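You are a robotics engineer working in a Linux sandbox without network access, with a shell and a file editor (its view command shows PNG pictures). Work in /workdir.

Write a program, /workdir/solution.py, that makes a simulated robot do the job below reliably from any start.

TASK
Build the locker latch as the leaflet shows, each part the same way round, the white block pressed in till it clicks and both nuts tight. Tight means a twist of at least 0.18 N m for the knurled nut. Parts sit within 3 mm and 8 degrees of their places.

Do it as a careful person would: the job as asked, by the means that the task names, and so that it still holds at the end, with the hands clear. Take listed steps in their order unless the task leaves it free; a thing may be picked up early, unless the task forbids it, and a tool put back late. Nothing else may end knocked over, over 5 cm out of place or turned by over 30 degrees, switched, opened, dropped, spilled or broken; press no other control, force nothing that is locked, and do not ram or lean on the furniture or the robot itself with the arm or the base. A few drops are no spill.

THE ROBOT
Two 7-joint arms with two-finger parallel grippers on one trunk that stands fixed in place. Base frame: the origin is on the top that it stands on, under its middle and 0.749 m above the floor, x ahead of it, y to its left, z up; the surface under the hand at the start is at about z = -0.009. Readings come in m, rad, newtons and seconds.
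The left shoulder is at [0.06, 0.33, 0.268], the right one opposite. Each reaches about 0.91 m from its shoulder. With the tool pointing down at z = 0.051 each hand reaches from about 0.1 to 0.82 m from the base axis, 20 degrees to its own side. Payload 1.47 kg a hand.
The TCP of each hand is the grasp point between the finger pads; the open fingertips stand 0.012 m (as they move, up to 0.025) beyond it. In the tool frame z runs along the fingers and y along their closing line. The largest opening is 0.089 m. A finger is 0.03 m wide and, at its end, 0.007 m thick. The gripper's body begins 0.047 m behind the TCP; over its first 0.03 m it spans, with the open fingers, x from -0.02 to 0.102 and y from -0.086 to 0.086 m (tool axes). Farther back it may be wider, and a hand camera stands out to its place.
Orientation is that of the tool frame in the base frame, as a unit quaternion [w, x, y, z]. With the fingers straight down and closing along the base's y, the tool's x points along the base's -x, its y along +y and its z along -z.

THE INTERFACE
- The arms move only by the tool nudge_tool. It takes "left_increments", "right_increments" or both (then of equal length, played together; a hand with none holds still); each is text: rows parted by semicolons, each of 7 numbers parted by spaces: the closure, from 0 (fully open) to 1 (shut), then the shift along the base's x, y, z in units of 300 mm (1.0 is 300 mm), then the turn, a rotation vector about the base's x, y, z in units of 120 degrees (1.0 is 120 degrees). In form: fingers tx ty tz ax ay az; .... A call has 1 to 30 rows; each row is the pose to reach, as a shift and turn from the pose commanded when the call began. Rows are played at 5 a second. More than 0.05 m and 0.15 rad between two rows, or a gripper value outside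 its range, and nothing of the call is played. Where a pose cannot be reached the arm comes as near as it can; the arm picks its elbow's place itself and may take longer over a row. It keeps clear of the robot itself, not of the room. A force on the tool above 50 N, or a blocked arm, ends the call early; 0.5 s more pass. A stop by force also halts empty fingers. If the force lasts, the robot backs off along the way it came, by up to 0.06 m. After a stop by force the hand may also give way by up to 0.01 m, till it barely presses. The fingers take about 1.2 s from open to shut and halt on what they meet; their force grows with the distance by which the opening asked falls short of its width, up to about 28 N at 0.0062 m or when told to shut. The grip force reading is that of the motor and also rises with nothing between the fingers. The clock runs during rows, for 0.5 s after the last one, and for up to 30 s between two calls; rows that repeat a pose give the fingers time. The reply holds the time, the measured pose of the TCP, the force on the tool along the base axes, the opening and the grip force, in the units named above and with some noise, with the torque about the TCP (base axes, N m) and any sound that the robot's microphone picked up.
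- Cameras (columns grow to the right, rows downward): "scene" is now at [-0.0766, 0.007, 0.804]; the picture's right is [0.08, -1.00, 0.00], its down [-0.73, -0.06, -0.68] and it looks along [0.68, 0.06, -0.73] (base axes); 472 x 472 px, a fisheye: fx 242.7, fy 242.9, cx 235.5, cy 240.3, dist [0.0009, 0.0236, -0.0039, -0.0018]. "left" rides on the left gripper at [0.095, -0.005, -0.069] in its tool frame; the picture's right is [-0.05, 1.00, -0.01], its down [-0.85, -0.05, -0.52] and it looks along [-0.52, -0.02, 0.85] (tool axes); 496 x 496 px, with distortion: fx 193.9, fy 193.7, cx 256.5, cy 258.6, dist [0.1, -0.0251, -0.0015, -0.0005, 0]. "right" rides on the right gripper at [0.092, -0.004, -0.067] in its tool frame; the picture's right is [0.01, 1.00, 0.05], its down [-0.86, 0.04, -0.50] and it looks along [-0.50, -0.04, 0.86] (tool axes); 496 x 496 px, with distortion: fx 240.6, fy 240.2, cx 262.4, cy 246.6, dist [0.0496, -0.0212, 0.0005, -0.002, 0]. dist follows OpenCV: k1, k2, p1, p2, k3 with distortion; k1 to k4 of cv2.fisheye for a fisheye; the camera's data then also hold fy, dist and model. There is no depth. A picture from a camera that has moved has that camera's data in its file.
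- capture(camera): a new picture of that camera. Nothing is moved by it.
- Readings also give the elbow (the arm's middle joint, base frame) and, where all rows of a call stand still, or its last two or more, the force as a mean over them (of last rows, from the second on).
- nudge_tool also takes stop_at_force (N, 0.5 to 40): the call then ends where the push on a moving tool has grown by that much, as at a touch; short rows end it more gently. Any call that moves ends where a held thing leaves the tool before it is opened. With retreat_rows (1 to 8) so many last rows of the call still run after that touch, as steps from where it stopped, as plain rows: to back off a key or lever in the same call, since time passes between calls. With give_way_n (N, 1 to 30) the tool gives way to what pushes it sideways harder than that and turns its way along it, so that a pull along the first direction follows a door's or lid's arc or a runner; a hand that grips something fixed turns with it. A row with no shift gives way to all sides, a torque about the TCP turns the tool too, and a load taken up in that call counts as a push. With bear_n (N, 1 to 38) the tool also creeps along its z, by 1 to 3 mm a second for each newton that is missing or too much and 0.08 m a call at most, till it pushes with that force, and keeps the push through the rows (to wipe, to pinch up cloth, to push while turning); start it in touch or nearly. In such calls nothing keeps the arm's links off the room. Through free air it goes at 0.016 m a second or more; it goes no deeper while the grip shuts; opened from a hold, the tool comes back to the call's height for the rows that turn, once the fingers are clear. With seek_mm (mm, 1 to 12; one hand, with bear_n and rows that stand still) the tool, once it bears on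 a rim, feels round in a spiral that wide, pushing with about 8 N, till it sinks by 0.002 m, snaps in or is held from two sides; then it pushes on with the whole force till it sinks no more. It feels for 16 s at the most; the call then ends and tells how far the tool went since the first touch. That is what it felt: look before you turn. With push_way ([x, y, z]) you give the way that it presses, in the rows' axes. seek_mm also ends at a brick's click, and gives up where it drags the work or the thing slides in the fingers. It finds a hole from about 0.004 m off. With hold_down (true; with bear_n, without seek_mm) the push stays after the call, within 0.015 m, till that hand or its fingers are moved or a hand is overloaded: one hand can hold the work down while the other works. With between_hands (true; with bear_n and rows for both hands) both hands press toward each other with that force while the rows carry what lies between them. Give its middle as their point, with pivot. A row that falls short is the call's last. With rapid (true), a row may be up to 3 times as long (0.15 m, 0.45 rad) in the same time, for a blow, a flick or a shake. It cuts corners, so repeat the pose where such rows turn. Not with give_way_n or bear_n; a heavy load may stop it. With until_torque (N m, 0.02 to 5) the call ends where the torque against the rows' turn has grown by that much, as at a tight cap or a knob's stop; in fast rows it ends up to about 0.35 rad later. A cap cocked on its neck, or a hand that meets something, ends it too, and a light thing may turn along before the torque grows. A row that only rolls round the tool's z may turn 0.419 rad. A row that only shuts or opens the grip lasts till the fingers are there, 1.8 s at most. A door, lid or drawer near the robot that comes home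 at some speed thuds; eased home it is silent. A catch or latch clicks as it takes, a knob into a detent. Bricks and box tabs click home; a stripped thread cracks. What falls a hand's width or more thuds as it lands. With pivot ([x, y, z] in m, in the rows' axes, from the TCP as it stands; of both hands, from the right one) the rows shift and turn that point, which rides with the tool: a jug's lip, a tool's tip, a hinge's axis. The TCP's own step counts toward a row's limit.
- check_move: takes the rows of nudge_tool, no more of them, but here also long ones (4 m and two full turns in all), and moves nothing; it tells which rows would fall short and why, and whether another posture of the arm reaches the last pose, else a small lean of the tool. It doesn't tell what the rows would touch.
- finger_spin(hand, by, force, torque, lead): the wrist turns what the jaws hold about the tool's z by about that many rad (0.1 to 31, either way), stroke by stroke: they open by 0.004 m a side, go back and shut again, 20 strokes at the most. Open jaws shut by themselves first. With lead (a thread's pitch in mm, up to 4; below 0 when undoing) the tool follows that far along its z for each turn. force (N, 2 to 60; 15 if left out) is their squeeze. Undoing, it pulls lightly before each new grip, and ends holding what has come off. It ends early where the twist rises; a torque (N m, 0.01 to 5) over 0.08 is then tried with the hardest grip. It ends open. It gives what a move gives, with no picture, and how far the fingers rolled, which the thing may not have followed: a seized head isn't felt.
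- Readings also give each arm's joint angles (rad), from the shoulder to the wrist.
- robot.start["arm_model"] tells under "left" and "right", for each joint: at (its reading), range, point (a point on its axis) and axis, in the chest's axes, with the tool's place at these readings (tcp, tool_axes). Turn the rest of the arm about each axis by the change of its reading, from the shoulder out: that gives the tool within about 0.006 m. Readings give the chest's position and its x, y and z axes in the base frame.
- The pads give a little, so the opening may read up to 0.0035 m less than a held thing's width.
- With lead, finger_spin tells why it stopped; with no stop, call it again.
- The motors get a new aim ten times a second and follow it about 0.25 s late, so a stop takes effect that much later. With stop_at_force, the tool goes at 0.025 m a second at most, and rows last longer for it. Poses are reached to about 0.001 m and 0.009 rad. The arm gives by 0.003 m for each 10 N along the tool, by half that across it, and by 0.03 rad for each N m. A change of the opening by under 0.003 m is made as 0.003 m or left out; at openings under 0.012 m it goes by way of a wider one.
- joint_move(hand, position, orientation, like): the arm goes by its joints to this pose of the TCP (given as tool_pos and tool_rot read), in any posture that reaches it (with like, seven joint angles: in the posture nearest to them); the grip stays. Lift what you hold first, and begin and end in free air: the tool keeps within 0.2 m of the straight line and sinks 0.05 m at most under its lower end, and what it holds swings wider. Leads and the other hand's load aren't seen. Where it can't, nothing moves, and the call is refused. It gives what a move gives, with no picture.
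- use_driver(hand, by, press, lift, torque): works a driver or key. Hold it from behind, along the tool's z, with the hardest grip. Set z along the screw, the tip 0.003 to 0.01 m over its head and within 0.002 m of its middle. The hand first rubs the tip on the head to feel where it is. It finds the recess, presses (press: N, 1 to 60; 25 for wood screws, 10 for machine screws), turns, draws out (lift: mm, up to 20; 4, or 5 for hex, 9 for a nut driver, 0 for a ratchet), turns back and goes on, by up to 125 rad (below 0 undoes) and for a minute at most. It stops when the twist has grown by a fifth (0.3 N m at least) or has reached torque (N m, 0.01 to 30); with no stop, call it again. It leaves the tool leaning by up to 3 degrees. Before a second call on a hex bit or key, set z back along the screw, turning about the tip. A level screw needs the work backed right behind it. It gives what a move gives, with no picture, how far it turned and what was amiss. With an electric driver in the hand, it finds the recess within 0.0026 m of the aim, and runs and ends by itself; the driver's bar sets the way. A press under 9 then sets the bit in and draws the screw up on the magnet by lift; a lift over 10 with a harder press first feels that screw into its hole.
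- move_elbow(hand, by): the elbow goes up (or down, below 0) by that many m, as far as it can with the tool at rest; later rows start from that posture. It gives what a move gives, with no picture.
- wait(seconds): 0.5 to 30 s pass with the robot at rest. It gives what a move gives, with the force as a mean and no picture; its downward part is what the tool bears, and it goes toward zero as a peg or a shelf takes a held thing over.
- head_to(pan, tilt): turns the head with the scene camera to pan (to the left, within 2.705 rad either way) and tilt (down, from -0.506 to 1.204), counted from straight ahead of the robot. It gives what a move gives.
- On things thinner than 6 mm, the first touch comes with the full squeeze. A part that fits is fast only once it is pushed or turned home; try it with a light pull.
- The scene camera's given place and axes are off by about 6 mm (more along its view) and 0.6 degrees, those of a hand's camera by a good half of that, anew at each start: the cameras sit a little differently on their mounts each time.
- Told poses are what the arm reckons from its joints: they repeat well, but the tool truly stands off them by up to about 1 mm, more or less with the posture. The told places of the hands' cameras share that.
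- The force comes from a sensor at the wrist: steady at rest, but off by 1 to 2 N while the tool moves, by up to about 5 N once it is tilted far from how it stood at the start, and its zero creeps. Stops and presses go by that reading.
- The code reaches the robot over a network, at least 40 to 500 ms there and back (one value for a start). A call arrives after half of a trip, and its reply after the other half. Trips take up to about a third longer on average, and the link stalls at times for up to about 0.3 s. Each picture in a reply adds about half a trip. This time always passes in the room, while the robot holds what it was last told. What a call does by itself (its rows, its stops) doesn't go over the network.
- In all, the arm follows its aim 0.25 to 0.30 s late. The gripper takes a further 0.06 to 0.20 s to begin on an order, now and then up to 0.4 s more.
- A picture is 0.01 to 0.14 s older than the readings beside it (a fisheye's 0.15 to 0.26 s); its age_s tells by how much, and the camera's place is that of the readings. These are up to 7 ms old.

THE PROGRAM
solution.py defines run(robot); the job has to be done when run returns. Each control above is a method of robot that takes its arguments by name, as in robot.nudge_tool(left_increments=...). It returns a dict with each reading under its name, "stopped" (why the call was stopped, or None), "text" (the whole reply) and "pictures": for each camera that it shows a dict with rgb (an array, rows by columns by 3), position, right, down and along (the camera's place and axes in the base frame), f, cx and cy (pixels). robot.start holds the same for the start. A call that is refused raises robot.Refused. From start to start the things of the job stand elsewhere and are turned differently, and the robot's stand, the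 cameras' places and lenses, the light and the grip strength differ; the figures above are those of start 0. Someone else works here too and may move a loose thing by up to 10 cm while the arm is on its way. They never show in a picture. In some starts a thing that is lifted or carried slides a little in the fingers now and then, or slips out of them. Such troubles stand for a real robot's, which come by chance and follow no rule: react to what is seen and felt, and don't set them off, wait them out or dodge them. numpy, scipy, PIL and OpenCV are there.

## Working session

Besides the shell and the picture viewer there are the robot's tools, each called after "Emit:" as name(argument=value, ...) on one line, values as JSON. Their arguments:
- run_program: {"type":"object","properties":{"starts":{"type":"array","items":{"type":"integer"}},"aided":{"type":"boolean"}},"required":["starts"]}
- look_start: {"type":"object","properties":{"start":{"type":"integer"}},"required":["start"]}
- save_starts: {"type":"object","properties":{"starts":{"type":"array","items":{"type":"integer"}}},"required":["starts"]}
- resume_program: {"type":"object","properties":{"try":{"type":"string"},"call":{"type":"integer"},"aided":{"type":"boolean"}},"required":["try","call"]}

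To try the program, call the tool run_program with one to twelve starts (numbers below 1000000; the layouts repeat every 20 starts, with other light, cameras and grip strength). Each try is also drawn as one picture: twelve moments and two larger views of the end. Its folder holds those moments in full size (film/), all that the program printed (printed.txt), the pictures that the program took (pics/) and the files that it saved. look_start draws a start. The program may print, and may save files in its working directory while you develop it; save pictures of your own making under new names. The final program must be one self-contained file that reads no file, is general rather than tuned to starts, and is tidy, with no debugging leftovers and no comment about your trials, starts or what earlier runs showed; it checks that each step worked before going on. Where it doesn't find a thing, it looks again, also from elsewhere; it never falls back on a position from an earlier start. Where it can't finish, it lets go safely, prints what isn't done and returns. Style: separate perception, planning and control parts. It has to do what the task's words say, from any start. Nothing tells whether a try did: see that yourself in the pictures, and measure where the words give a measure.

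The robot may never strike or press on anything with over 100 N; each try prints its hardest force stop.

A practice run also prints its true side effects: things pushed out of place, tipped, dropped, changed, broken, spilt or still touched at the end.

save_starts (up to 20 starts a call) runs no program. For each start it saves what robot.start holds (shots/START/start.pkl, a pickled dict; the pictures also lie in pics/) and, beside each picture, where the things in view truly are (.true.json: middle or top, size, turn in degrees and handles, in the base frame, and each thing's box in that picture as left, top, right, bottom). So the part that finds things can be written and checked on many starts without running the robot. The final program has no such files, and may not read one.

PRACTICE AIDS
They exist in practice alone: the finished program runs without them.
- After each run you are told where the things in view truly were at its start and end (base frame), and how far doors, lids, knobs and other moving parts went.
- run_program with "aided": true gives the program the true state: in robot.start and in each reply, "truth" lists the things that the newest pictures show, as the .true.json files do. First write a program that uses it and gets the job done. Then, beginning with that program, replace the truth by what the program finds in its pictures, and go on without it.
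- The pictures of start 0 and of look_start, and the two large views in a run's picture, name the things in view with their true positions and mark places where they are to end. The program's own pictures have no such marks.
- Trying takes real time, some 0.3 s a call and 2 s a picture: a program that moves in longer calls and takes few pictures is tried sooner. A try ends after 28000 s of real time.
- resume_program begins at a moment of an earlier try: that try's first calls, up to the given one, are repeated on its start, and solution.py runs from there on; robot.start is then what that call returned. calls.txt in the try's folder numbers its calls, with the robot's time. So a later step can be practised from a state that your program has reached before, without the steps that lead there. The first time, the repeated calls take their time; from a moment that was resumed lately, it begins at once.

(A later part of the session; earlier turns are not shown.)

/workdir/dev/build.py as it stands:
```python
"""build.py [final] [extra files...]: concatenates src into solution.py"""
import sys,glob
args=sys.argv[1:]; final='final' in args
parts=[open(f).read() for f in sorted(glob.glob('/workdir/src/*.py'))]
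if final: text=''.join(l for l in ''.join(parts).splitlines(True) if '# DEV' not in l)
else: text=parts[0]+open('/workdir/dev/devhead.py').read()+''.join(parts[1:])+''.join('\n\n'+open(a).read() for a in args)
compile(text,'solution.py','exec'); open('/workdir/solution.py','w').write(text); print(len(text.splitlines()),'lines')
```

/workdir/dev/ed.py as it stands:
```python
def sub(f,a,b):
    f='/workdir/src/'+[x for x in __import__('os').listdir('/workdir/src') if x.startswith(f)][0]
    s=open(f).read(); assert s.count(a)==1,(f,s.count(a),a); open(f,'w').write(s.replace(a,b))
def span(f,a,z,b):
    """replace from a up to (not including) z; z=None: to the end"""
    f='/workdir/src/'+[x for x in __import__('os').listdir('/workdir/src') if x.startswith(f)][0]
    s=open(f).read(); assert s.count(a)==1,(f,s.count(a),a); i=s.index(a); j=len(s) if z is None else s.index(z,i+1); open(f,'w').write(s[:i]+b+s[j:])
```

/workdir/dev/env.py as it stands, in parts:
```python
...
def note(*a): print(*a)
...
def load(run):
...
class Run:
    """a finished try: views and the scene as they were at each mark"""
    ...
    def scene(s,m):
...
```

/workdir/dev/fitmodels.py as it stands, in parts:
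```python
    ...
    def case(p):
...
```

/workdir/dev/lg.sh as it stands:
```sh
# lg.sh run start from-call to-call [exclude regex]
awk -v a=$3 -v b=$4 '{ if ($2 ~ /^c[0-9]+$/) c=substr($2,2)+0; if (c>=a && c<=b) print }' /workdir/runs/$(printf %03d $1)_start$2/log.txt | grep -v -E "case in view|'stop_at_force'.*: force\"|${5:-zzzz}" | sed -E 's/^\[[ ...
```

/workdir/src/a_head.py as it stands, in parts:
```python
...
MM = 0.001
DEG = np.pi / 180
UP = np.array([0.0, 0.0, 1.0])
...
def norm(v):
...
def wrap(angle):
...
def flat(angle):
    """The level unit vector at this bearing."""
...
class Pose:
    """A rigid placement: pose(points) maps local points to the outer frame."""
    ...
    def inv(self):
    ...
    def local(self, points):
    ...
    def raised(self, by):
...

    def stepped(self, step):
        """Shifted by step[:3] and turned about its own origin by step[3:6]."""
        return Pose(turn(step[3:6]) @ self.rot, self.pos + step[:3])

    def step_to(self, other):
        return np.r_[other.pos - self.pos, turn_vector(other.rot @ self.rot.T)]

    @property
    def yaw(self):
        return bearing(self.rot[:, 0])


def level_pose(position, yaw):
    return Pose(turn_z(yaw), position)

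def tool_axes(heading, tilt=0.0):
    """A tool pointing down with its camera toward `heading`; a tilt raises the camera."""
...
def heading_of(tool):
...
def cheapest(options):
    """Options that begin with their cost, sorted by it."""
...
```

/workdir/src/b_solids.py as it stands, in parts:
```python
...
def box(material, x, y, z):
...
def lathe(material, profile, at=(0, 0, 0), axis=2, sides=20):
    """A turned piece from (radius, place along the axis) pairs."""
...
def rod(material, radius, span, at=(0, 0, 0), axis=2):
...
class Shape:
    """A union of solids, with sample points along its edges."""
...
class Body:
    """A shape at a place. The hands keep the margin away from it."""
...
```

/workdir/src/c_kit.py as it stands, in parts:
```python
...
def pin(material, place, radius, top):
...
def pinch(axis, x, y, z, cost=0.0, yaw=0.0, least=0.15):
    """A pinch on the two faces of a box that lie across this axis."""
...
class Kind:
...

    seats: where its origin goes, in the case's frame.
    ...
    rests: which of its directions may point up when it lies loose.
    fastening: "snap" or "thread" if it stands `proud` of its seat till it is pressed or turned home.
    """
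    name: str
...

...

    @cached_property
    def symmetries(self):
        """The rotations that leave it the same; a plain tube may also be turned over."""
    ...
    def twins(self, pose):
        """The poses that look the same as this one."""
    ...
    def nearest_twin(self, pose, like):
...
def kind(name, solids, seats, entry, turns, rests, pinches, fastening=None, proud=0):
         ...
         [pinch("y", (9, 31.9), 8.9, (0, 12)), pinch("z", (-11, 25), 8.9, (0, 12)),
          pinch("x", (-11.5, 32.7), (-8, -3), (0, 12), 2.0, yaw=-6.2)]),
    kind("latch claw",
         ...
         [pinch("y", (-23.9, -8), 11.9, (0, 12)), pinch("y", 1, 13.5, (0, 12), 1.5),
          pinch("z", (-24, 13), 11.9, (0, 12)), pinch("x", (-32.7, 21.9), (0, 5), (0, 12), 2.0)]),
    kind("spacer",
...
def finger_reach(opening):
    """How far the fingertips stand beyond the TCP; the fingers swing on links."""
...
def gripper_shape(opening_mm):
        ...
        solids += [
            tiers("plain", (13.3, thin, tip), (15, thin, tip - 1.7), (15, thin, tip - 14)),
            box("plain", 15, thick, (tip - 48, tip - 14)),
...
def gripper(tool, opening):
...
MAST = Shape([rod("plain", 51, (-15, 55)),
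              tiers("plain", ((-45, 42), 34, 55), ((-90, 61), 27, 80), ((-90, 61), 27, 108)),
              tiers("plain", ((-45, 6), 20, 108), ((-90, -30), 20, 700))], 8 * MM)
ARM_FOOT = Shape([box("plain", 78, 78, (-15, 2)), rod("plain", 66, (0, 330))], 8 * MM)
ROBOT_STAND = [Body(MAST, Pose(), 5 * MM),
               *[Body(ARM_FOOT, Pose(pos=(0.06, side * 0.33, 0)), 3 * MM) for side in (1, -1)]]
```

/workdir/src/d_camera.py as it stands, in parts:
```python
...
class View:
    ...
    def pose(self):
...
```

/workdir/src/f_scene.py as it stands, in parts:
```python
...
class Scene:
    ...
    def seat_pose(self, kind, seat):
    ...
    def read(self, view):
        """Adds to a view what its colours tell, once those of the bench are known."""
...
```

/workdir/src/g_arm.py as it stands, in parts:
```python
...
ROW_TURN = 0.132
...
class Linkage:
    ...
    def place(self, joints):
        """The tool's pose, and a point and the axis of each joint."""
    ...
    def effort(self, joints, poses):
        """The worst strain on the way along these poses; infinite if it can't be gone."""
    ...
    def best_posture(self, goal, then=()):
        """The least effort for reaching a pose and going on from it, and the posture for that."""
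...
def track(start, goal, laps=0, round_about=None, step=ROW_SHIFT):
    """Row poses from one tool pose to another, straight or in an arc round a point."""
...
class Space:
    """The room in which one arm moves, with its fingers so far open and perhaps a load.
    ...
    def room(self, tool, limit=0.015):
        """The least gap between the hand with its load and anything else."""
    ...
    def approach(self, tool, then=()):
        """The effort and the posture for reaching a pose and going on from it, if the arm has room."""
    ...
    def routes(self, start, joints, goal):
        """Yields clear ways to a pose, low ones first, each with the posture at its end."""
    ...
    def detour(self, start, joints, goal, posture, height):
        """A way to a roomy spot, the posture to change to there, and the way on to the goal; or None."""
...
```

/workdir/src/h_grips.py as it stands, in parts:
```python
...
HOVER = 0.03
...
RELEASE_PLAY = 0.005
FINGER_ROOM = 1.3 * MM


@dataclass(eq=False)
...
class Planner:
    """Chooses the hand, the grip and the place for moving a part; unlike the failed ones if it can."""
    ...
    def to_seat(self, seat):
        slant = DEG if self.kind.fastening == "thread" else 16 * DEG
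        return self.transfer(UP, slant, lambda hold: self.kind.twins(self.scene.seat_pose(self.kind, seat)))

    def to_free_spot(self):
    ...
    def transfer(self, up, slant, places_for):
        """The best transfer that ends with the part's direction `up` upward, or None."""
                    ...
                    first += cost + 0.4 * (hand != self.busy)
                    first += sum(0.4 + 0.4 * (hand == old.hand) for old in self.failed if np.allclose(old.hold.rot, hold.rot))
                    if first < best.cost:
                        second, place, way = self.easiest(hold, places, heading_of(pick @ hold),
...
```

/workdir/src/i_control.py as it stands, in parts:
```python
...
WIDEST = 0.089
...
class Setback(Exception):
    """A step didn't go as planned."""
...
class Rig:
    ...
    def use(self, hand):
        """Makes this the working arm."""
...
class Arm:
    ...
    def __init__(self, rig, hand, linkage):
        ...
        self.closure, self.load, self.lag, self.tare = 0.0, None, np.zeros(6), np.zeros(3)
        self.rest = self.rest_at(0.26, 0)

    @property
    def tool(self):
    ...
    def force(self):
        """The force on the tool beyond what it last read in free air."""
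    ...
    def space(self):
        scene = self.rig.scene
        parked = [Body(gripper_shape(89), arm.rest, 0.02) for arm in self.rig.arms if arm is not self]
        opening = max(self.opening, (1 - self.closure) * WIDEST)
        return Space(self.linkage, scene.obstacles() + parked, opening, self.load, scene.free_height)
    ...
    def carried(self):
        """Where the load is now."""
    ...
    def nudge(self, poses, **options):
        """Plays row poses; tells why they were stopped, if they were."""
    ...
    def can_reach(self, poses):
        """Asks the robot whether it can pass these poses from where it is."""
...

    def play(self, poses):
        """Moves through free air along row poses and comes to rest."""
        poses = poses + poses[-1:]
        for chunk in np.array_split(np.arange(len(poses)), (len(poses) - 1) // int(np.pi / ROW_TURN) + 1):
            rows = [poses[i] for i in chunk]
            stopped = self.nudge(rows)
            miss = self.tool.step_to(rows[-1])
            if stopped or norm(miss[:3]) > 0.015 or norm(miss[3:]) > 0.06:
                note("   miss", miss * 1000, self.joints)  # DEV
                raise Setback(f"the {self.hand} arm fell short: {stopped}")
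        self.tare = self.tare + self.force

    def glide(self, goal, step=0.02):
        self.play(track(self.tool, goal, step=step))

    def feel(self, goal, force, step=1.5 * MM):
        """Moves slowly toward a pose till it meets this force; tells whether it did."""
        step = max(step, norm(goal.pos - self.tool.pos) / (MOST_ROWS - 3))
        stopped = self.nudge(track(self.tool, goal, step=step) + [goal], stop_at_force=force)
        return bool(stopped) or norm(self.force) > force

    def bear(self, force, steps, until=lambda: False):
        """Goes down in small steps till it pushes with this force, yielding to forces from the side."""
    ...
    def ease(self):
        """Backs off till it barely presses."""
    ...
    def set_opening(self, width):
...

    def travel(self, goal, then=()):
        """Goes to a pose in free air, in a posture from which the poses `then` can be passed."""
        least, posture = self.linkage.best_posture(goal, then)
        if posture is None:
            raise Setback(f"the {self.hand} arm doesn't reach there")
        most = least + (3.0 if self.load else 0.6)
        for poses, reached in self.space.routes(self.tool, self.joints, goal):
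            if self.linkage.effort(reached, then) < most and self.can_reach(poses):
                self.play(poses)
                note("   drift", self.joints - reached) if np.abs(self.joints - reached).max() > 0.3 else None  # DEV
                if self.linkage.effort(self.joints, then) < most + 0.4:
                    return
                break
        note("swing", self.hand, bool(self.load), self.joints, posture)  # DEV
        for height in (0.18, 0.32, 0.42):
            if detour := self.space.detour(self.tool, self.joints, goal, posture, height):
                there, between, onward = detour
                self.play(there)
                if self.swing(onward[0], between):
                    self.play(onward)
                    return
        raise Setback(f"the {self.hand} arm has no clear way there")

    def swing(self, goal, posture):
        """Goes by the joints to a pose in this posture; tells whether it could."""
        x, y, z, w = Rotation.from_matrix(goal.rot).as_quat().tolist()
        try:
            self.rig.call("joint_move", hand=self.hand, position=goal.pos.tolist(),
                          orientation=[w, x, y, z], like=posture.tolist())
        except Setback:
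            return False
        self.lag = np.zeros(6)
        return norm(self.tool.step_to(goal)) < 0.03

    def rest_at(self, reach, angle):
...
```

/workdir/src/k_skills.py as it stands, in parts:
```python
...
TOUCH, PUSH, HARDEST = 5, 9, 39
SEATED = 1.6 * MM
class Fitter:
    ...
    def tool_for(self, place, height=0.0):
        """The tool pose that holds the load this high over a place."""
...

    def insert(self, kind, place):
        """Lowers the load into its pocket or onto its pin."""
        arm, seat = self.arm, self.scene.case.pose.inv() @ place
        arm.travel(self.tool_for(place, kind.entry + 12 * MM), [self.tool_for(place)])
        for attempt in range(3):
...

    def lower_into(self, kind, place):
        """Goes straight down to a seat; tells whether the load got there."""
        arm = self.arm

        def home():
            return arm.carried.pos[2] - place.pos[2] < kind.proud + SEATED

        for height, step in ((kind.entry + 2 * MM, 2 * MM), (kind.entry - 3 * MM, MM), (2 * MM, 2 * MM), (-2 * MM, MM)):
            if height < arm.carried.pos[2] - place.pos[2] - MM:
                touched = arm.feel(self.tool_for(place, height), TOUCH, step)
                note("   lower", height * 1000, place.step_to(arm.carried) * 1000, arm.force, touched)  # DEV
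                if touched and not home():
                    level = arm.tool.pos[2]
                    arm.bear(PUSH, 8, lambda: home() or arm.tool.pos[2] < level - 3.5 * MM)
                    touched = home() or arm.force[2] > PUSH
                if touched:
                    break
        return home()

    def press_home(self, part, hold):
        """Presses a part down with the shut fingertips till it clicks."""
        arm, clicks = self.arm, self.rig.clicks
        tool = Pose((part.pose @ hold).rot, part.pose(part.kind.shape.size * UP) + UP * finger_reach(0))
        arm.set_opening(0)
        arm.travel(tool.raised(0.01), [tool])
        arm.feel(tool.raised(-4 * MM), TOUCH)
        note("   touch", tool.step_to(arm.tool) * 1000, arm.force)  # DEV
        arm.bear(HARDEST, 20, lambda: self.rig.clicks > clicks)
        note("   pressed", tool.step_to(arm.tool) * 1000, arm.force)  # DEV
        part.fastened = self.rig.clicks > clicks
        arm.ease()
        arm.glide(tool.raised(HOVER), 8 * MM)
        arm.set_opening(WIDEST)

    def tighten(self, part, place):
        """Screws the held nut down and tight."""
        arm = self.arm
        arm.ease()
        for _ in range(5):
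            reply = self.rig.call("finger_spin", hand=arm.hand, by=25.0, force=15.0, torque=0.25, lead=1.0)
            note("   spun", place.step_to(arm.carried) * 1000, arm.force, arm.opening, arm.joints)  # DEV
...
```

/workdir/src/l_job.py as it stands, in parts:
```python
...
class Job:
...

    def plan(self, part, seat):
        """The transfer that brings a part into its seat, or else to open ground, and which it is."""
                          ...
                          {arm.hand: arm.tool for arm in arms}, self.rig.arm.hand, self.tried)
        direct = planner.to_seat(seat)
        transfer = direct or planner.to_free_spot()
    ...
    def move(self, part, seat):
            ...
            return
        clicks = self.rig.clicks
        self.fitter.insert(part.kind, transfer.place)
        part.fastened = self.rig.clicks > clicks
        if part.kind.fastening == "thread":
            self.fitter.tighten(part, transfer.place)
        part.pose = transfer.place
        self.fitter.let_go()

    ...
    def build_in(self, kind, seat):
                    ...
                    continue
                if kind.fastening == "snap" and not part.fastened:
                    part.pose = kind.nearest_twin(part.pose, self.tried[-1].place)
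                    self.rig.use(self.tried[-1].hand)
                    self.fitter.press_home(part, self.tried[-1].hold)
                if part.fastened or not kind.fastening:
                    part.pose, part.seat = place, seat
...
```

View /workdir/v/a.png

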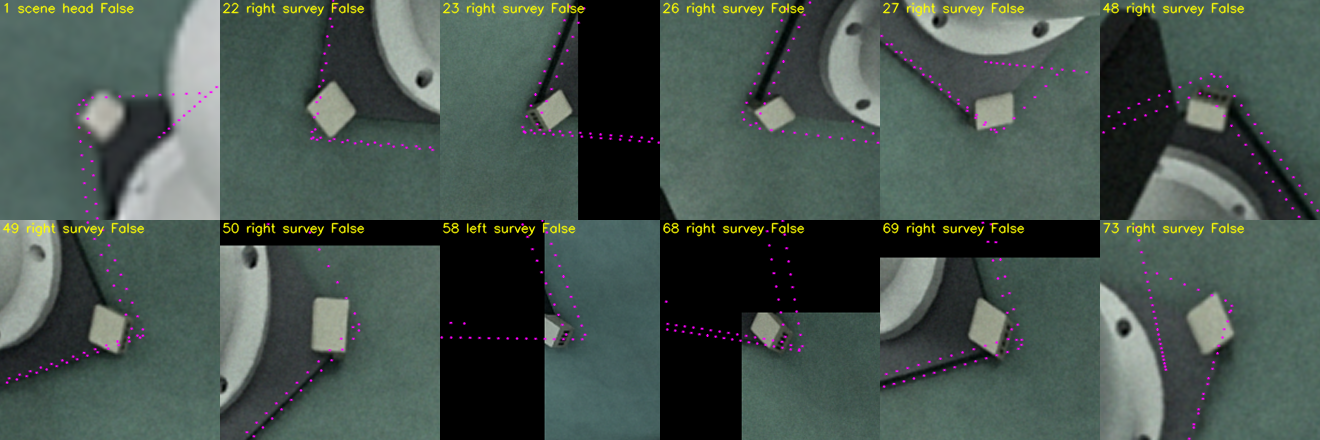

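```bash
cd /workdir && cat > dev/t_a.py <<'E'
exec(open('/workdir/dev/env.py').read())
D=pickle.load(open('dev/self.pkl','rb')); arms=Run('16:2').R.rig.arms; L=arms[1].linkage
rows=[]
for o in D:
    i=o['rows'][0]-1
    if 'body' not in o['why'] or i<2 or o['what']=='mast': continue
    r=o['rs'][i]+min(o['short'],.01); tool=Pose(o['rot'],o['c']+flat(o['b'])*r+UP*o['z']); g=gripper(tool,(1-o['closure'])*.089); G=g.pose(g.shape.points)
    d=np.linalg.norm((G-o['c'])[:,:2],axis=1); k=d.argmin()
    if tool.local(G[k])[2]>0 and o['z']<.07: rows.append((o['z'],o['what'],round(o['b']/DEG),o['closure'],round(o['lean']/DEG),round((o['la']-o['b'])/DEG),round(d[k]*1000),round(r*1000),round(o['short']*1000),round(abs(tool.rot[:,1]@flat(o['b'])),1)))
for r in sorted(rows): print(*r,end=' | ')
E
python3 dev/t_a.py
```

```text
0.015 other -59 0.7 60 0 74 107 7 0.4 | 0.015 other -59 0.7 60 45 84 117 7 0.5 | 0.015 other -56 0.0 45 -45 79 126 6 0.7 | 0.015 other -54 0.7 60 45 50 84 4 0.6 | 0.015 other -47 0.7 45 0 86 120 10 0.6 | 0.015 other -44 0.7 45 0 78 110 11 0.4 | 0.015 other -44 0.7 45 0 91 125 5 0.6 | 0.015 other -40 0.7 60 45 87 120 12 0.5 | 0.015 other -29 0.7 30 0 57 79 9 0.0 | 0.015 other -29 0.7 60 0 88 119 9 0.5 | 0.015 own 1 0.7 60 0 86 119 9 0.4 | 0.015 own 4 0.0 30 0 87 138 8 0.9 | 0.015 own 7 0.7 60 0 89 120 10 0.5 | 0.015 own 8 0.7 60 0 42 67 7 0.0 | 0.015 own 10 0.0 60 0 85 119 9 0.4 | 0.015 own 13 0.0 45 0 83 126 6 0.6 | 0.015 own 13 0.7 30 0 57 80 10 0.0 | 0.015 own 14 0.0 45 -45 80 130 10 0.8 | 0.015 own 25 0.0 45 0 75 100 12 0.4 | 0.015 own 26 0.7 45 45 51 84 4 0.6 | 0.015 own 28 0.7 60 -45 44 74 4 0.2 | 0.015 own 29 0.7 60 -45 97 130 10 0.8 | 0.015 own 31 0.0 60 0 83 117 7 0.4 | 0.015 own 34 0.7 30 -45 73 100 13 0.4 | 0.015 own 38 0.7 30 -45 74 104 4 0.5 | 0.015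 own 43 0.0 60 45 76 124 4 0.8 | 0.015 own 43 0.7 45 45 88 120 10 0.8 | 0.015 own 46 0.0 45 0 82 125 5 0.6 | 0.015 own 47 0.7 45 0 92 124 4 0.7 | 0.015 own 48 0.0 45 45 78 129 9 0.9 | 0.015 own 49 0.0 45 -45 76 126 6 0.8 | 0.015 own 49 0.7 60 -45 68 95 5 0.2 | 0.03 other -57 0.0 60 0 80 114 4 0.4 | 0.03 other -56 0.7 60 0 81 114 4 0.4 | 0.03 other -52 0.0 45 -45 75 125 5 0.8 | 0.03 other -46 0.0 30 0 71 100 10 0.4 | 0.03 other -44 0.0 60 -45 60 80 13 0.3 | 0.03 other -41 0.0 30 -45 78 130 10 0.8 | 0.03 other -39 0.7 60 -45 93 125 5 0.8 | 0.03 other -36 0.0 45 0 84 110 12 0.4 | 0.03 other -33 0.0 45 0 84 127 7 0.6 | 0.03 other -32 0.0 45 0 82 127 7 0.7 | 0.03 other -31 0.0 60 -45 67 104 4 0.6 | 0.03 other -28 0.7 60 0 68 99 9 0.2 | 0.03 other -27 0.7 45 0 95 127 7 0.7 | 0.03 other -26 0.7 45 -45 72 105 5 0.6 | 0.03 own 2 0.7 45 45 97 130 11 0.7 | 0.03 own 5 0.0 60 -45 82 130 12 0.7 | 0.03 own 6 0.0 45 0 83 109 9 0.4 | 0.03 own 6 0.0 60 45 60 80 11 0.2 | 0.03 own 6 0.7 45 -45 77 110 10 0.6 | 0.03 own 7 0.0 60 0 85 119 9 0.4 | 0.03 own 7 0.7 30 0 61 84 4 0.0 | 0.03 own 11 0.0 45 45 83 110 11 0.3 | 0.03 own 12 0.0 30 0 85 136 6 0.9 | 0.03 own 13 0.7 30 0 79 110 11 0.4 | 0.03 own 14 0.0 45 0 82 87 7 0.0 | 0.03 own 14 0.7 60 0 87 120 10 0.4 | 0.03 own 21 0.0 45 0 84 110 11 0.4 | 0.03 own 25 0.7 60 0 86 119 9 0.4 | 0.03 own 28 0.0 45 45 80 130 11 0.8 | 0.03 own 28 0.0 60 45 63 100 12 0.6 | 0.03 own 30 0.0 45 0 84 89 9 0.0 | 0.03 own 38 0.7 60 0 81 114 4 0.4 | 0.03 own 43 0.0 45 45 62 97 7 0.6 | 0.03 own 45 0.7 45 0 90 124 4 0.6 | 0.03 own 49 0.0 30 0 76 125 5 0.8 | 0.06 other -56 0.0 45 0 84 89 9 0.0 | 0.06 other -55 0.0 30 0 79 130 10 0.9 | 0.06 other -48 0.0 60 0 75 109 9 0.4 | 0.06 other -37 0.0 30 -45 78 130 11 0.8 | 0.06 other -37 0.7 60 0 75 106 6 0.3 | 0.06 other -37 0.7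 60 0 77 110 11 0.4 | 0.06 other -27 0.7 60 0 76 109 9 0.4 | 0.06 other -26 0.7 30 0 67 90 10 0.0 | 0.06 own 3 0.0 60 0 84 105 5 0.3 | 0.06 own 5 0.0 60 0 85 106 6 0.3 | 0.06 own 7 0.0 45 -45 83 110 10 0.3 | 0.06 own 10 0.0 45 0 85 128 8 0.6 | 0.06 own 11 0.7 60 45 69 96 6 0.2 | 0.06 own 12 0.7 30 0 97 130 13 0.7 | 0.06 own 16 0.7 60 0 77 108 8 0.5 | 0.06 own 17 0.0 60 45 83 125 5 0.5 | 0.06 own 18 0.0 45 45 80 130 13 0.8 | 0.06 own 19 0.0 30 0 85 134 4 0.8 | 0.06 own 19 0.0 45 0 84 129 9 0.7 | 0.06 own 20 0.0 60 0 71 107 7 0.5 | 0.06 own 21 0.0 60 90 77 115 5 0.5 | 0.06 own 23 0.7 60 0 75 106 6 0.2 | 0.06 own 26 0.0 45 45 80 130 12 0.8 | 0.06 own 28 0.0 60 -45 78 120 13 0.5 | 0.06 own 30 0.0 60 -45 84 107 7 0.2 | 0.06 own 31 0.7 60 0 74 105 5 0.5 | 0.06 own 34 0.0 60 45 77 115 5 0.6 | 0.06 own 35 0.0 30 0 76 105 5 0.4 | 0.06 own 35 0.0 60 -45 65 87 7 0.2 | 0.06 own 43 0.7 45 45 96 129 9 0.7 | 0.06 own 44 0.0 45 0 77 120 10 0.6 | 0.06 own 49 0.0 45 0 79 124 4 0.7 | 0.06 own 49 0.0 60 -45 81 120 11 0.6 | 
```

```bash
cd /workdir && python3 - <<'E'
exec(open('/workdir/dev/ed.py').read())
sub('c_','''(15, thin, tip - 1.7), (15, thin, tip - 14)),''','''(15, thin, tip - 1.7), (15, thick, tip - 14)),''')
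sub('c_','''ARM_FOOT = Shape([box("plain", 78, 78, (-15, 2)), rod("plain", 66, (0, 330))], 8 * MM)
ROBOT_STAND = [Body(MAST, Pose(), 5 * MM),
               *[Body(ARM_FOOT, Pose(pos=(0.06, side * 0.33, 0)), 3 * MM) for side in (1, -1)]]''','''ARM_FOOT = Shape([rod("plain", 66, (-15, 330))], 8 * MM)
SHOULDER = Shape([lathe("plain", [(80, 90), (120, 150), (120, 420)])], 8 * MM)
ROBOT_STAND = [Body(MAST, Pose(), 8 * MM),
               *[Body(ARM_FOOT, Pose(pos=(0.06, side * 0.33, 0)), 10 * MM) for side in (1, -1)]]''')
sub('c_','''fastening: "snap" or "thread" if it stands `proud` of its seat till it is pressed or turned home.''','''fastening: "snap", "press" or "thread" if it stands `proud` of its seat till it is pressed or turned home.''')
sub('c_','''(0, 12), 2.0, yaw=-6.2)]),''','''(0, 12), 2.0, yaw=-6.2)], "press", 16),''')
sub('c_','''pinch("x", (-32.7, 21.9), (0, 5), (0, 12), 2.0)]),''','''pinch("x", (-32.7, 21.9), (0, 5), (0, 12), 2.0)], "press", 16),''')
sub('c_','''    @cached_property
    def symmetries(self):''','''    @property
    def drop(self):
        """How far above its seat the fingers let go of it at the latest."""
        return self.proud / 2 if self.fastening == "press" else 0.0

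    @cached_property
    def symmetries(self):''')
sub('h_','''        return self.transfer(UP, slant, lambda hold: self.kind.twins(self.scene.seat_pose(self.kind, seat)))
''','''        places = self.kind.twins(self.scene.seat_pose(self.kind, seat).raised(self.kind.drop))
        return self.transfer(UP, slant, lambda hold: places)

    def press(self, seat):
        """The hand, the opening and the last tool pose for pressing the part home with the fingertips."""
        opening = STRADDLE if self.kind.fastening == "press" else 0.0
        tcp = self.scene.seat_pose(self.kind, seat).pos + UP * (self.kind.shape.size[2] + finger_reach(opening))
        options = []
        for (hand, space), heading in itertools.product(self.spaces.items(), np.arange(0, 360, 30) * DEG):
            tool = Pose(tool_axes(self.scene.case.pose.yaw + heading), tcp)
            cost = space.approach(tool.raised(HOVER), [tool])[0] + (hand != self.busy)
            cost += 0.1 * abs(wrap(heading_of(tool) - heading_of(self.tools[hand])))
            options.append((cost - Space(None, self.obstacles, opening).room(tool, 4 * MM) / MM, hand, opening, tool))
        return cheapest(options)[0][1:]
''')
sub('h_','''FINGER_ROOM = 1.3 * MM
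''','''FINGER_ROOM = 1.3 * MM
STRADDLE = 0.0145  # an opening that clears a bush
''')
sub('h_','''                    first += sum(0.4 + 0.4 * (hand == old.hand) for old in self.failed if np.allclose(old.hold.rot, hold.rot))
''','''                    first += sum((1 + (hand == old.hand)) * max(0.5 - norm(old.hold.step_to(hold)[3:]), 0)
                                 for old in self.failed)
''')
sub('i_','''        parked = [Body(gripper_shape(89), arm.rest, 0.02) for arm in self.rig.arms if arm is not self]
''','''        [other] = [arm for arm in self.rig.arms if arm is not self]
        parked = [Body(gripper_shape(89), other.rest, 0.02), Body(SHOULDER, Pose(pos=other.linkage.shoulder * [1, 1, 0]))]
''')
span('i_','''    def play(self, poses):''','''    def glide(''','''    def play(self, poses):
        """Moves through free air along row poses and comes to rest."""
        poses = poses + poses[-1:]
        for chunk in np.array_split(np.arange(len(poses)), (len(poses) - 1) // int(np.pi / ROW_TURN) + 1):
            rows = [poses[i] for i in chunk]
            stopped = self.nudge(rows)
            miss = self.tool.step_to(rows[-1])
            if stopped or norm(miss[:3]) > 0.015 or norm(miss[3:]) > 0.06:
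                note("   miss", miss * 1000, self.joints)  # DEV
                raise Setback(f"the {self.hand} arm fell short: {stopped}")
        self.tare = self.tare + self.force

    def try_route(self, poses):
        """Plays a route if the robot can pass it; tells whether it did."""
        passable = self.can_reach(poses)
        if passable:
            self.way_back = poses[-2::-1] + [self.tool]
            self.play(poses)
        return passable

''')
span('i_','''    def travel(self, goal''','''    def swing(''','''    def travel(self, goal, then=()):
        """Goes to a pose in free air, in a posture from which the poses `then` can be passed."""
        least, posture = self.linkage.best_posture(goal, then)
        if posture is None:
            raise Setback(f"the {self.hand} arm doesn't reach there")
        while not (self.go_directly(goal, then, least + (3.0 if self.load else 0.6)) or self.go_round(goal, posture)):
            way, self.way_back = self.way_back, []
            if not way or norm(self.tool.step_to(way[0])) > 0.2:
                raise Setback(f"the {self.hand} arm has no clear way there")
            note("way back")  # DEV
            self.play(track(self.tool, way[0]) + way)

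    def go_directly(self, goal, then, most_effort):
        """Follows a route that ends in a good posture; tells whether it did."""
        for poses, reached in self.space.routes(self.tool, self.joints, goal):
            if self.linkage.effort(reached, then) < most_effort and self.try_route(poses):
                note("   drift", self.joints - reached) if np.abs(self.joints - reached).max() > 0.3 else None  # DEV
                return self.linkage.effort(self.joints, then) < most_effort + 0.4
        return False

    def go_round(self, goal, posture):
        """Changes the posture at a roomy spot and goes on from there; tells whether it did."""
        note("swing", self.hand, bool(self.load), self.joints, posture)  # DEV
        for height in (0.18, 0.32, 0.42):
            if detour := self.space.detour(self.tool, self.joints, goal, posture, height):
                there, between, onward = detour
                if self.try_route(there) and self.swing(onward[0], between):
                    if not self.try_route(onward):
                        raise Setback(f"the {self.hand} arm would meet the robot")
                    return True
        return False

''')
sub('i_','''        self.rest = self.rest_at(0.26, 0)
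''','''        self.rest, self.way_back = self.rest_at(0.26, 0), []
''')
span('k_','''    def lower_into(''','''    def tighten(''','''    def lower_into(self, kind, place):
        """Goes straight down to a seat; tells whether the load got there."""
        arm = self.arm

        def height():
            return arm.carried.pos[2] - place.pos[2]

        def home():
            return height() < (kind.drop or kind.proud) + SEATED

        stages = (kind.entry + 2 * MM, 2 * MM), (kind.entry - 3 * MM, MM), (2 * MM, 2 * MM), (-2 * MM, MM)
        for goal, step in ((max(goal, kind.drop or goal), step) for goal, step in stages):
            if goal < height() - MM:
                touched = arm.feel(self.tool_for(place, goal), TOUCH, step)
                note("   lower", goal * 1000, place.step_to(arm.carried) * 1000, arm.force, touched)  # DEV
                if touched and not home():
                    level = height()
                    arm.bear(PUSH, 8, lambda: home() or height() < level - 3.5 * MM)
                    touched = home() or arm.force[2] > PUSH
                if touched:
                    break
        return height() < kind.proud + SEATED

    def press_home(self, part, hand, opening, tool):
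        """Presses a part down with the fingertips, till it clicks or goes no further."""
        arm, clicks = self.rig.use(hand), self.rig.clicks
        arm.set_opening(opening)
        arm.travel(tool.raised(part.kind.proud + 0.012), [tool])
        arm.feel(tool.raised(-4 * MM), TOUCH)
        note("   touch", tool.step_to(arm.tool) * 1000, arm.force)  # DEV
        arm.bear(HARDEST, 35, lambda: self.rig.clicks > clicks)
        note("   pressed", tool.step_to(arm.tool) * 1000, arm.force)  # DEV
        arm.ease()
        down = arm.tool.pos[2] - tool.pos[2] < 2.5 * MM
        part.fastened = self.rig.clicks > clicks if part.kind.fastening == "snap" else down
        note("   eased", tool.step_to(arm.tool) * 1000, arm.force, part.fastened)  # DEV
        arm.glide(tool.raised(HOVER + part.kind.proud), 8 * MM)
        arm.set_opening(WIDEST)

''')
sub('k_','''    def insert(self, kind, place):
        """Lowers the load into its pocket or onto its pin."""
        arm, seat = self.arm, self.scene.case.pose.inv() @ place
        arm.travel(self.tool_for(place, kind.entry + 12 * MM), [self.tool_for(place)])''','''    def insert(self, kind, place):
        """Lowers the load into its pocket or onto its pin."""
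        arm, seat = self.arm, self.scene.case.pose.inv() @ place
        arm.travel(self.tool_for(place, kind.entry + 12 * MM), [self.tool_for(place, kind.drop)])''')
span('l_','''    def plan(self''','''        direct = planner''','''    def planner(self, part):
        arms = self.rig.arms
        return Planner(self.scene, part, {arm.hand: arm.space for arm in arms},
                       {arm.hand: arm.tool for arm in arms}, self.rig.arm.hand, self.tried)

    def plan(self, part, seat):
        """The transfer that brings a part into its seat, or else to open ground, and which it is."""
        planner = self.planner(part)
''')
sub('l_','''        clicks = self.rig.clicks
        self.fitter.insert(part.kind, transfer.place)
        part.fastened = self.rig.clicks > clicks
        if part.kind.fastening == "thread":
            self.fitter.tighten(part, transfer.place)
        part.pose = transfer.place
''','''        clicks, place = self.rig.clicks, transfer.place.raised(-part.kind.drop)
        self.fitter.insert(part.kind, place)
        part.fastened = self.rig.clicks > clicks
        if part.kind.fastening == "thread":
            self.fitter.tighten(part, place)
        part.pose = self.rig.arm.carried
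''')
sub('l_','''                if kind.fastening == "snap" and not part.fastened:
                    part.pose = kind.nearest_twin(part.pose, self.tried[-1].place)
                    self.rig.use(self.tried[-1].hand)
                    self.fitter.press_home(part, self.tried[-1].hold)
''','''                if kind.fastening in ("snap", "press") and not part.fastened:
                    self.fitter.press_home(part, *self.planner(part).press(seat))
''')
E
rm -f dev/sc*.pkl; python3 dev/resume.py 16:2 443
```

```text
2460 lines
check brass bush 443 [0, 0, 0, 0, 0, 0, None, None, None, None, None, None, None, None]
```

Emit:
resume_program(try="016_start2", call=443, aided=true)

```text
start 2: the program ran to its end; ended at 1781 s after 512 calls; force stops 0; side effects: none; picture: runs/019_start2/film.png
truly, at the start (base frame, m): brass bush middle [0.286, 0.23, 0.012], turned -42.0 degrees; latch claw middle [0.515, 0.262, 0.009], turned -91.0 degrees; latch pawl middle [0.504, 0.357, 0.009], turned -125.0 degrees; solenoid middle [0.427, -0.103, 0.013], turned -170.0 degrees; door sensor middle [0.32, 0.329, 0.011], turned 6.0 degrees; door ejector middle [0.187, 0.157, -0.001], turned -1.0 degrees; relay circuit middle [0.336, 0.151, 0.012], turned 158.0 degrees; spacer middle [0.496, -0.156, 0.014], turned -117.0 degrees; spacer middle [0.246, -0.399, -0.002], turned -140.0 degrees; latch cover middle [0.393, -0.236, 0.021], turned 76.0 degrees; knurled nut middle [0.225, -0.29, 0.01], turned -82.0 degrees; knurled nut middle [0.291, -0.264, 0.01], turned -158.0 degrees; latch kit board middle [0.372, 0.003, 0.001], turned -97.0 degrees; latch case middle [0.339, 0.007, 0.023], turned -97.0 degrees; leaflet middle [0.638, 0.002, 0.124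], turned -97.0 degrees; red t-shirt middle [0.487, 0.502, 0.029], its own corners (two of the hem, then the upper outer ends) [[0.421, 0.516, -0.003], [0.481, 0.503, -0.002], [0.511, 0.409, 0.002], [0.438, 0.57, -0.003]], the middle of its top edge [0.586, 0.466, -0.002], 18% lying open
truly, at the end (base frame, m): brass bush middle [0.316, 0.045, 0.016], turned -44.0 degrees; brass bush middle [0.339, 0.01, 0.016], turned 118.0 degrees; latch claw middle [0.317, 0.05, 0.016], turned -93.0 degrees; latch pawl middle [0.333, 0.001, 0.016], turned -93.0 degrees; solenoid middle [0.334, -0.045, 0.017], turned -97.0 degrees; door sensor middle [0.364, 0.043, 0.015], turned -97.0 degrees; door ejector middle [0.295, -0.008, 0.015], turned -97.0 degrees; relay circuit middle [0.375, -0.012, 0.016], turned -97.0 degrees; spacer middle [0.391, 0.074, 0.018], turned -123.0 degrees; spacer middle [0.287, -0.059, 0.018], turned -119.0 degrees; latch cover middle [0.338, 0.007, 0.04], turned 83.0 degrees; terminal block middle [0.369, -0.06, 0.016], turned 83.0 degrees; knurled nut middle [0.391, 0.074, 0.04], turned 94.0 degrees; knurled nut middle [0.286, -0.06, 0.04], turned 21.0 degrees; latch case middle [0.339, 0.007, 0.023], turned -97.0 degrees; latch kit board middle [0.372, 0.003, 0.001], turned -97.0 degrees
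```

```bash
cd /workdir && W=330 bash dev/lg.sh 19 2 443 1000 "check_move| load | case |hover|at grip|lower.*False|bear|joint_move|swing" | cut -d' ' -f1,3- | head -90
```

```text
c456 inspect latch pawl [503.57 356.87 9.04] 1.642 0.4348
c456 transfer latch pawl seat left 1.054 17.06 [22.6 0. 27.3] [0. -0. -1.] [0. 0. -1.]
c464 closed 17.2 17.06 [0.2 -0.5 0.1]
c471 lower 12.34 [0.24 0.08 15.26 1.49 -1.94 2.65] [0. 0.6 0.7] True
c489 check latch pawl 1.388 0.4113 [-0.69 -0.3 14.54 14.08 -11.89 -6.01]
c493 touch [-0.02 -0.1 14.43 -0.9 1.79 4.14] [-0.3 0.5 1.1]
c517 pressed [0.38 -1. 8.83 -13.39 -13.44 2.36] [-3.8 3.6 39.7]
c520 eased [-3.82 3.4 8.33 -15.19 -9.87 0.57] [0.4 -2. 9.3] False
c528 check latch pawl 1.457 0.4661 [0.08 -0.2 8.13 -1.73 -11.2 -2.96]
c532 touch [0.08 -1.3 8.43 -0.01 4.47 2.36] [0.3 0.1 0.3]
c555 pressed [0.58 -1.8 4.33 -15.18 -14.34 -2.12] [-4.1 3.4 39.4]
c556 > nudge_tool {} {'stopped': 'stopped in row 2 (left hand): the held thing left the tool; the commanded pose is now the measured one', 'stopped in row 2 (left hand)': 'the held thing left the tool; the commanded pose is now the measured one'}
c556 SETBACK latch pawl it slipped out of the fingers
c564 check latch pawl 1.51 0.5633 [-0.32 -0.28 3.34 40.58 35.15 -8.32]
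c568 touch [0.08 -0.3 4.33 -5.37 1.78 0.57] [-0.2 0.1 0.3]
c590 pressed [0.78 -1.5 0.63 -14.28 -11.65 -0.33] [-3.9 4.2 40. ]
c593 eased [-0.62 0.3 0.73 -19.64 -14.34 -0.33] [4.3 -5.4 7.8] True
c594 > nudge_tool {} {'stopped': 'stopped in row 3 (left hand): the held thing left the tool; the commanded pose is now the measured one', 'stopped in row 3 (left hand)': 'the held thing left the tool; the commanded pose is now the measured one'}
c594 SETBACK latch pawl it slipped out of the fingers
c602 check latch pawl 1.498 0.5088 [-0.51 0.43 0.89 -1.83 -28.35 73.09]
c611 inspect latch claw [514.49 262.78 8.17] 1.621 0.1084
c611 transfer latch claw seat left 0.5983 22.81 [-21.29 0. 26.06] [0. -0. -1.] [0. 0. -1.]
c618 closed 22.8 22.81 [0.1 0.2 0.2]
c626 lower 7.669 [0.01 0.04 12.99 -1.99 -1.15 -2.17] [-0.2 0.1 0.6] True
c644 check latch claw 1.566 1.478 [-0.46 0.09 12.62 -11.29 3. 5.04]
c648 touch [0.27 -0.38 13.13 -3.34 2.2 2.73] [-0.1 0.2 0.3]
c675 pressed [0.97 -1.08 0.53 -12.14 -11.18 2.73] [-3.8 3.8 40. ]
c678 eased [-0.83 0.72 0.63 -13.81 -10.08 2.73] [3.1 -3.9 8.4] True
c689 inspect spacer [496.64 -156.31 13.51] 1.072 0.5079
c689 transfer spacer seat left 0.5219 13.42 [-0. 0. 32.04] [-0. 0. -1.] [-0. 0. -1.]
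c696 closed 13.2 13.42 [0.2 0. 0.3]
c705 lower -2 [0.59 -0.22 -0.28 -4.4 4.09 -2.68] [1.8 -0.5 0.2] True
c714 check spacer 1.271 0 [-0.73 -0.15 0.83 -7.43 -19.92 -0.34]
c728 inspect spacer [245.57 -398.89 -1.92] 1.294 1.294
c728 transfer spacer free right 2.511 13.42 [22.28 0. 27.76] [-0.64 0. -0.77] [0.77 0. -0.64]
c736 closed 12.5 13.42 [0.1 0.1 4.1]
c743 set down [0.37 -0.07 4.21 -0.64 4.18 -3.29] [0. 0. 0.5]
c754 inspect spacer [341.98 178.92 18.08] 1.453 0.8777
c754 transfer spacer seat right 0.543 13.42 [-0. 0. 32.04] [-0. 0. -1.] [-0. 0. -1.]
c761 closed 12.5 13.42 [-0.1 0. 0. ]
c770 lower -2 [0.5 0.35 0.2 -3.38 -3.77 -2.39] [-0.1 0.1 0.3] True
c779 check spacer 1.197 0 [0.95 -0.2 0.95 -12.09 27.04 6.55]
c788 inspect latch cover [393.18 -235.29 21.08] 1.415 1.132
c788 transfer latch cover seat right 0.9358 13.42 [-1.5 0. 30.84] [0. -0. -1.] [0. 0. -1.]
c798 closed 13.2 13.42 [0. 0.1 0.1]
c807 lower -2 [0.02 0.1 0.02 -5.06 -2.79 -0.99] [-0.1 0.1 1.4] True
c816 check latch cover 0.9352 0.3941 [0.61 -0.75 0.56 14.39 -2.23 2.53]
c832 inspect knurled nut [224.58 -289.99 10.6 ] 0.7126 0.7126
c852 inspect knurled nut [224.58 -289.99 10.6 ] 0.2353 0.1768
c867 inspect knurled nut [224.58 -289.99 10.6 ] 0.05552 0
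c879 knurled nut [272.97 -310.37 15.79] 0.9389 0.5728
c879 knurled nut [290.44 -264.07 15.79] 0.9256 0.653
c888 inspect knurled nut [274.07 -312.28 10.41] 1.197 0.7408
c888 transfer knurled nut seat left 0.3269 24.73 [-0. 0. 26.01] [0. -0. -1.] [-0. 0. -1.]
c895 closed 24.4 24.73 [0.2 -0.4 -0.4]
c903 lower 2 [0.5 0.39 6.54 -0.99 -3.99 -0.44] [0.1 0.4 0.8] True
c904 > finger_spin {'hand': 'left', 'by': 25.0, 'force': 15.0, 'torque': 0.25, 'lead': 1.0} {'fingers rolled': 17.104, 'strokes': 6}
c904 spun [0.29 -0.14 4.07 -5.25 -5.35 -1399.31] [0.1 0. 0.2] 0.0372 [0.23 0.13 0.42 2.44 -0.1 0.57 -2.62]
c906 > finger_spin {'hand': 'left', 'by': 25.0, 'force': 15.0, 'torque': 0.25, 'lead': 1.0} {'fingers rolled': 16.406, 'strokes': 6}
c906 spun [0.19 -0.47 0.47 -11.86 3.37 -2113.15] [-0.1 -0.5 0.2] 0.0372 [-0.49 0.32 1.12 2.42 -0.47 0.64 -3.06]
c908 > finger_spin {'hand': 'left', 'by': 25.0, 'force': 15.0, 'torque': 0.25, 'lead': 1.0} {'stopped': 'the twist at the wrist rose to the torque asked for', 'fingers rolled': 6.737, 'strokes': 5}
c908 spun [-0.49 -0.17 -0.34 -25.92 4.24 1162.67] [0.1 -0.2 0.5] 0.036 [0.1 0.15 0.54 2.45 -0.13 0.55 -0.04]
c917 check knurled nut 0.6422 0 [0.02 -0.38 0.33 -1.58 -17.68 -23.84]
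c926 inspect knurled nut [291.21 -264.01 10.38] 1.195 0.7759
c926 transfer knurled nut seat left 0.2526 24.73 [-0. 0. 26.01] [-0. -0. -1.] [-0. 0. -1.]
c933 closed 24.4 24.73 [0. 0.1 0.6]
c941 lower 2 [0.55 -0.03 6.16 -2.44 1.33 -0.45] [-0.2 0. 0.6] True
c942 > finger_spin {'hand': 'left', 'by': 25.0, 'force': 15.0, 'torque': 0.25, 'lead': 1.0} {'fingers rolled': 18.151, 'strokes': 7}
c942 spun [0.26 -0.32 4.23 2.19 3.55 -2449.97] [-0.1 0.2 -0.1] 0.0377 [-0.09 0.5 1.14 2.27 -0.68 0.77 -2.86]
c944 > finger_spin {'hand': 'left', 'by': 25.0, 'force': 15.0, 'torque': 0.25, 'lead': 1.0} {'fingers rolled': 15.708, 'strokes': 6}
c944 spun [0.2 -0.29 1.53 5.94 -6.56 -2462.75] [0.2 0.3 -0.1] 0.0372 [-0.04 0.46 1.08 2.29 -0.63 0.72 -2.91]
c946 > finger_spin {'hand': 'left', 'by': 25.0, 'force': 15.0, 'torque': 0.25, 'lead': 1.0} {'stopped': 'the twist at the wrist rose to the torque asked for', 'fingers rolled': 6.754, 'strokes': 5}
c946 spun [-0.59 0.71 -1.57 -3.43 -1.89 1015.06] [-0.3 -0.1 -0.3] 0.0372 [0.56 0.25 0.48 2.31 -0.2 0.62 0.26]
c955 check knurled nut 0.5855 0 [0.05 0.53 0.63 0.59 -7.9 10.17]
```

```bash
cd /workdir && for r in "494 517" "533 555" "569 590" "649 675"; do W=330 bash dev/lg.sh 19 2 $r "check_move" | grep bear | tr -d '[]' | awk '{printf "%s:%s ", $6,$9}'; echo; done; cat runs/019_start2/printed.txt | head; ls runs/019_start2 runs/019_start2/film
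```

```text
60.2:2.8 60.1:4.6 60.:6.4 60.:10.7 59.9:12.9 58.2:11.9 58.2:12.2 58.1:14.3 58.:18.8 57.9:21. 57.8:22.2 57.6:24.2 57.5:25.8 57.2:28.1 57.1:29.7 56.8:31.2 56.5:32.9 56.3:32.3 56.:36.6 55.5:36.1 55.2:35.7 55.:37.6 54.9:37.6 54.6:39.7 
54.3:2.4 54.3:5. 54.3:6.6 54.2:10.7 54.2:12.8 54.1:10.7 53.8:15.4 53.8:17. 53.7:19.2 53.7:21. 53.4:22.3 51.5:22.9 51.3:24.4 51.2:27.2 51.2:29.5 51.2:31.2 51.1:33.3 51.:35. 50.7:36.7 50.6:36.8 50.4:39. 50.3:37.6 50.1:39.4 
50.:2.3 49.9:4.7 49.6:6. 49.1:8.1 49.:9.9 48.9:12.3 48.8:14.4 48.6:15.2 48.6:17.3 48.6:19.4 48.5:23.1 48.4:25. 48.4:26.9 48.4:28.7 48.3:30.4 48.2:32. 46.4:34.2 44.4:31.9 46.4:36.9 46.4:36.9 46.4:37.8 46.4:40. 
58.9:2.4 58.8:4.7 58.8:6.3 58.7:11.2 58.5:13. 58.2:15.3 57.4:14.9 56.5:15.3 56.5:19.4 56.5:20.7 56.3:22.6 55.2:22.9 54.3:23.3 54.1:23.5 52.6:23.7 51.:23.7 49.6:23.8 49.1:23.3 47.3:23. 46.5:23.2 46.5:25.8 46.4:28.5 46.4:31.1 46.4:33.7 46.4:37.4 46.4:37.5 46.3:40. 
runs/019_start2:
calls.txt
film
film.png
log.txt
marks.pkl
pics
printed.txt
shots.pkl
solution.py

runs/019_start2/film:
00_0s.png
01_58s.png
02_98s.png
03_182s.png
04_287s.png
05_397s.png
06_609s.png
07_790s.png
08_973s.png
09_1198s.png
10_1449s.png
11_1781s.png
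```

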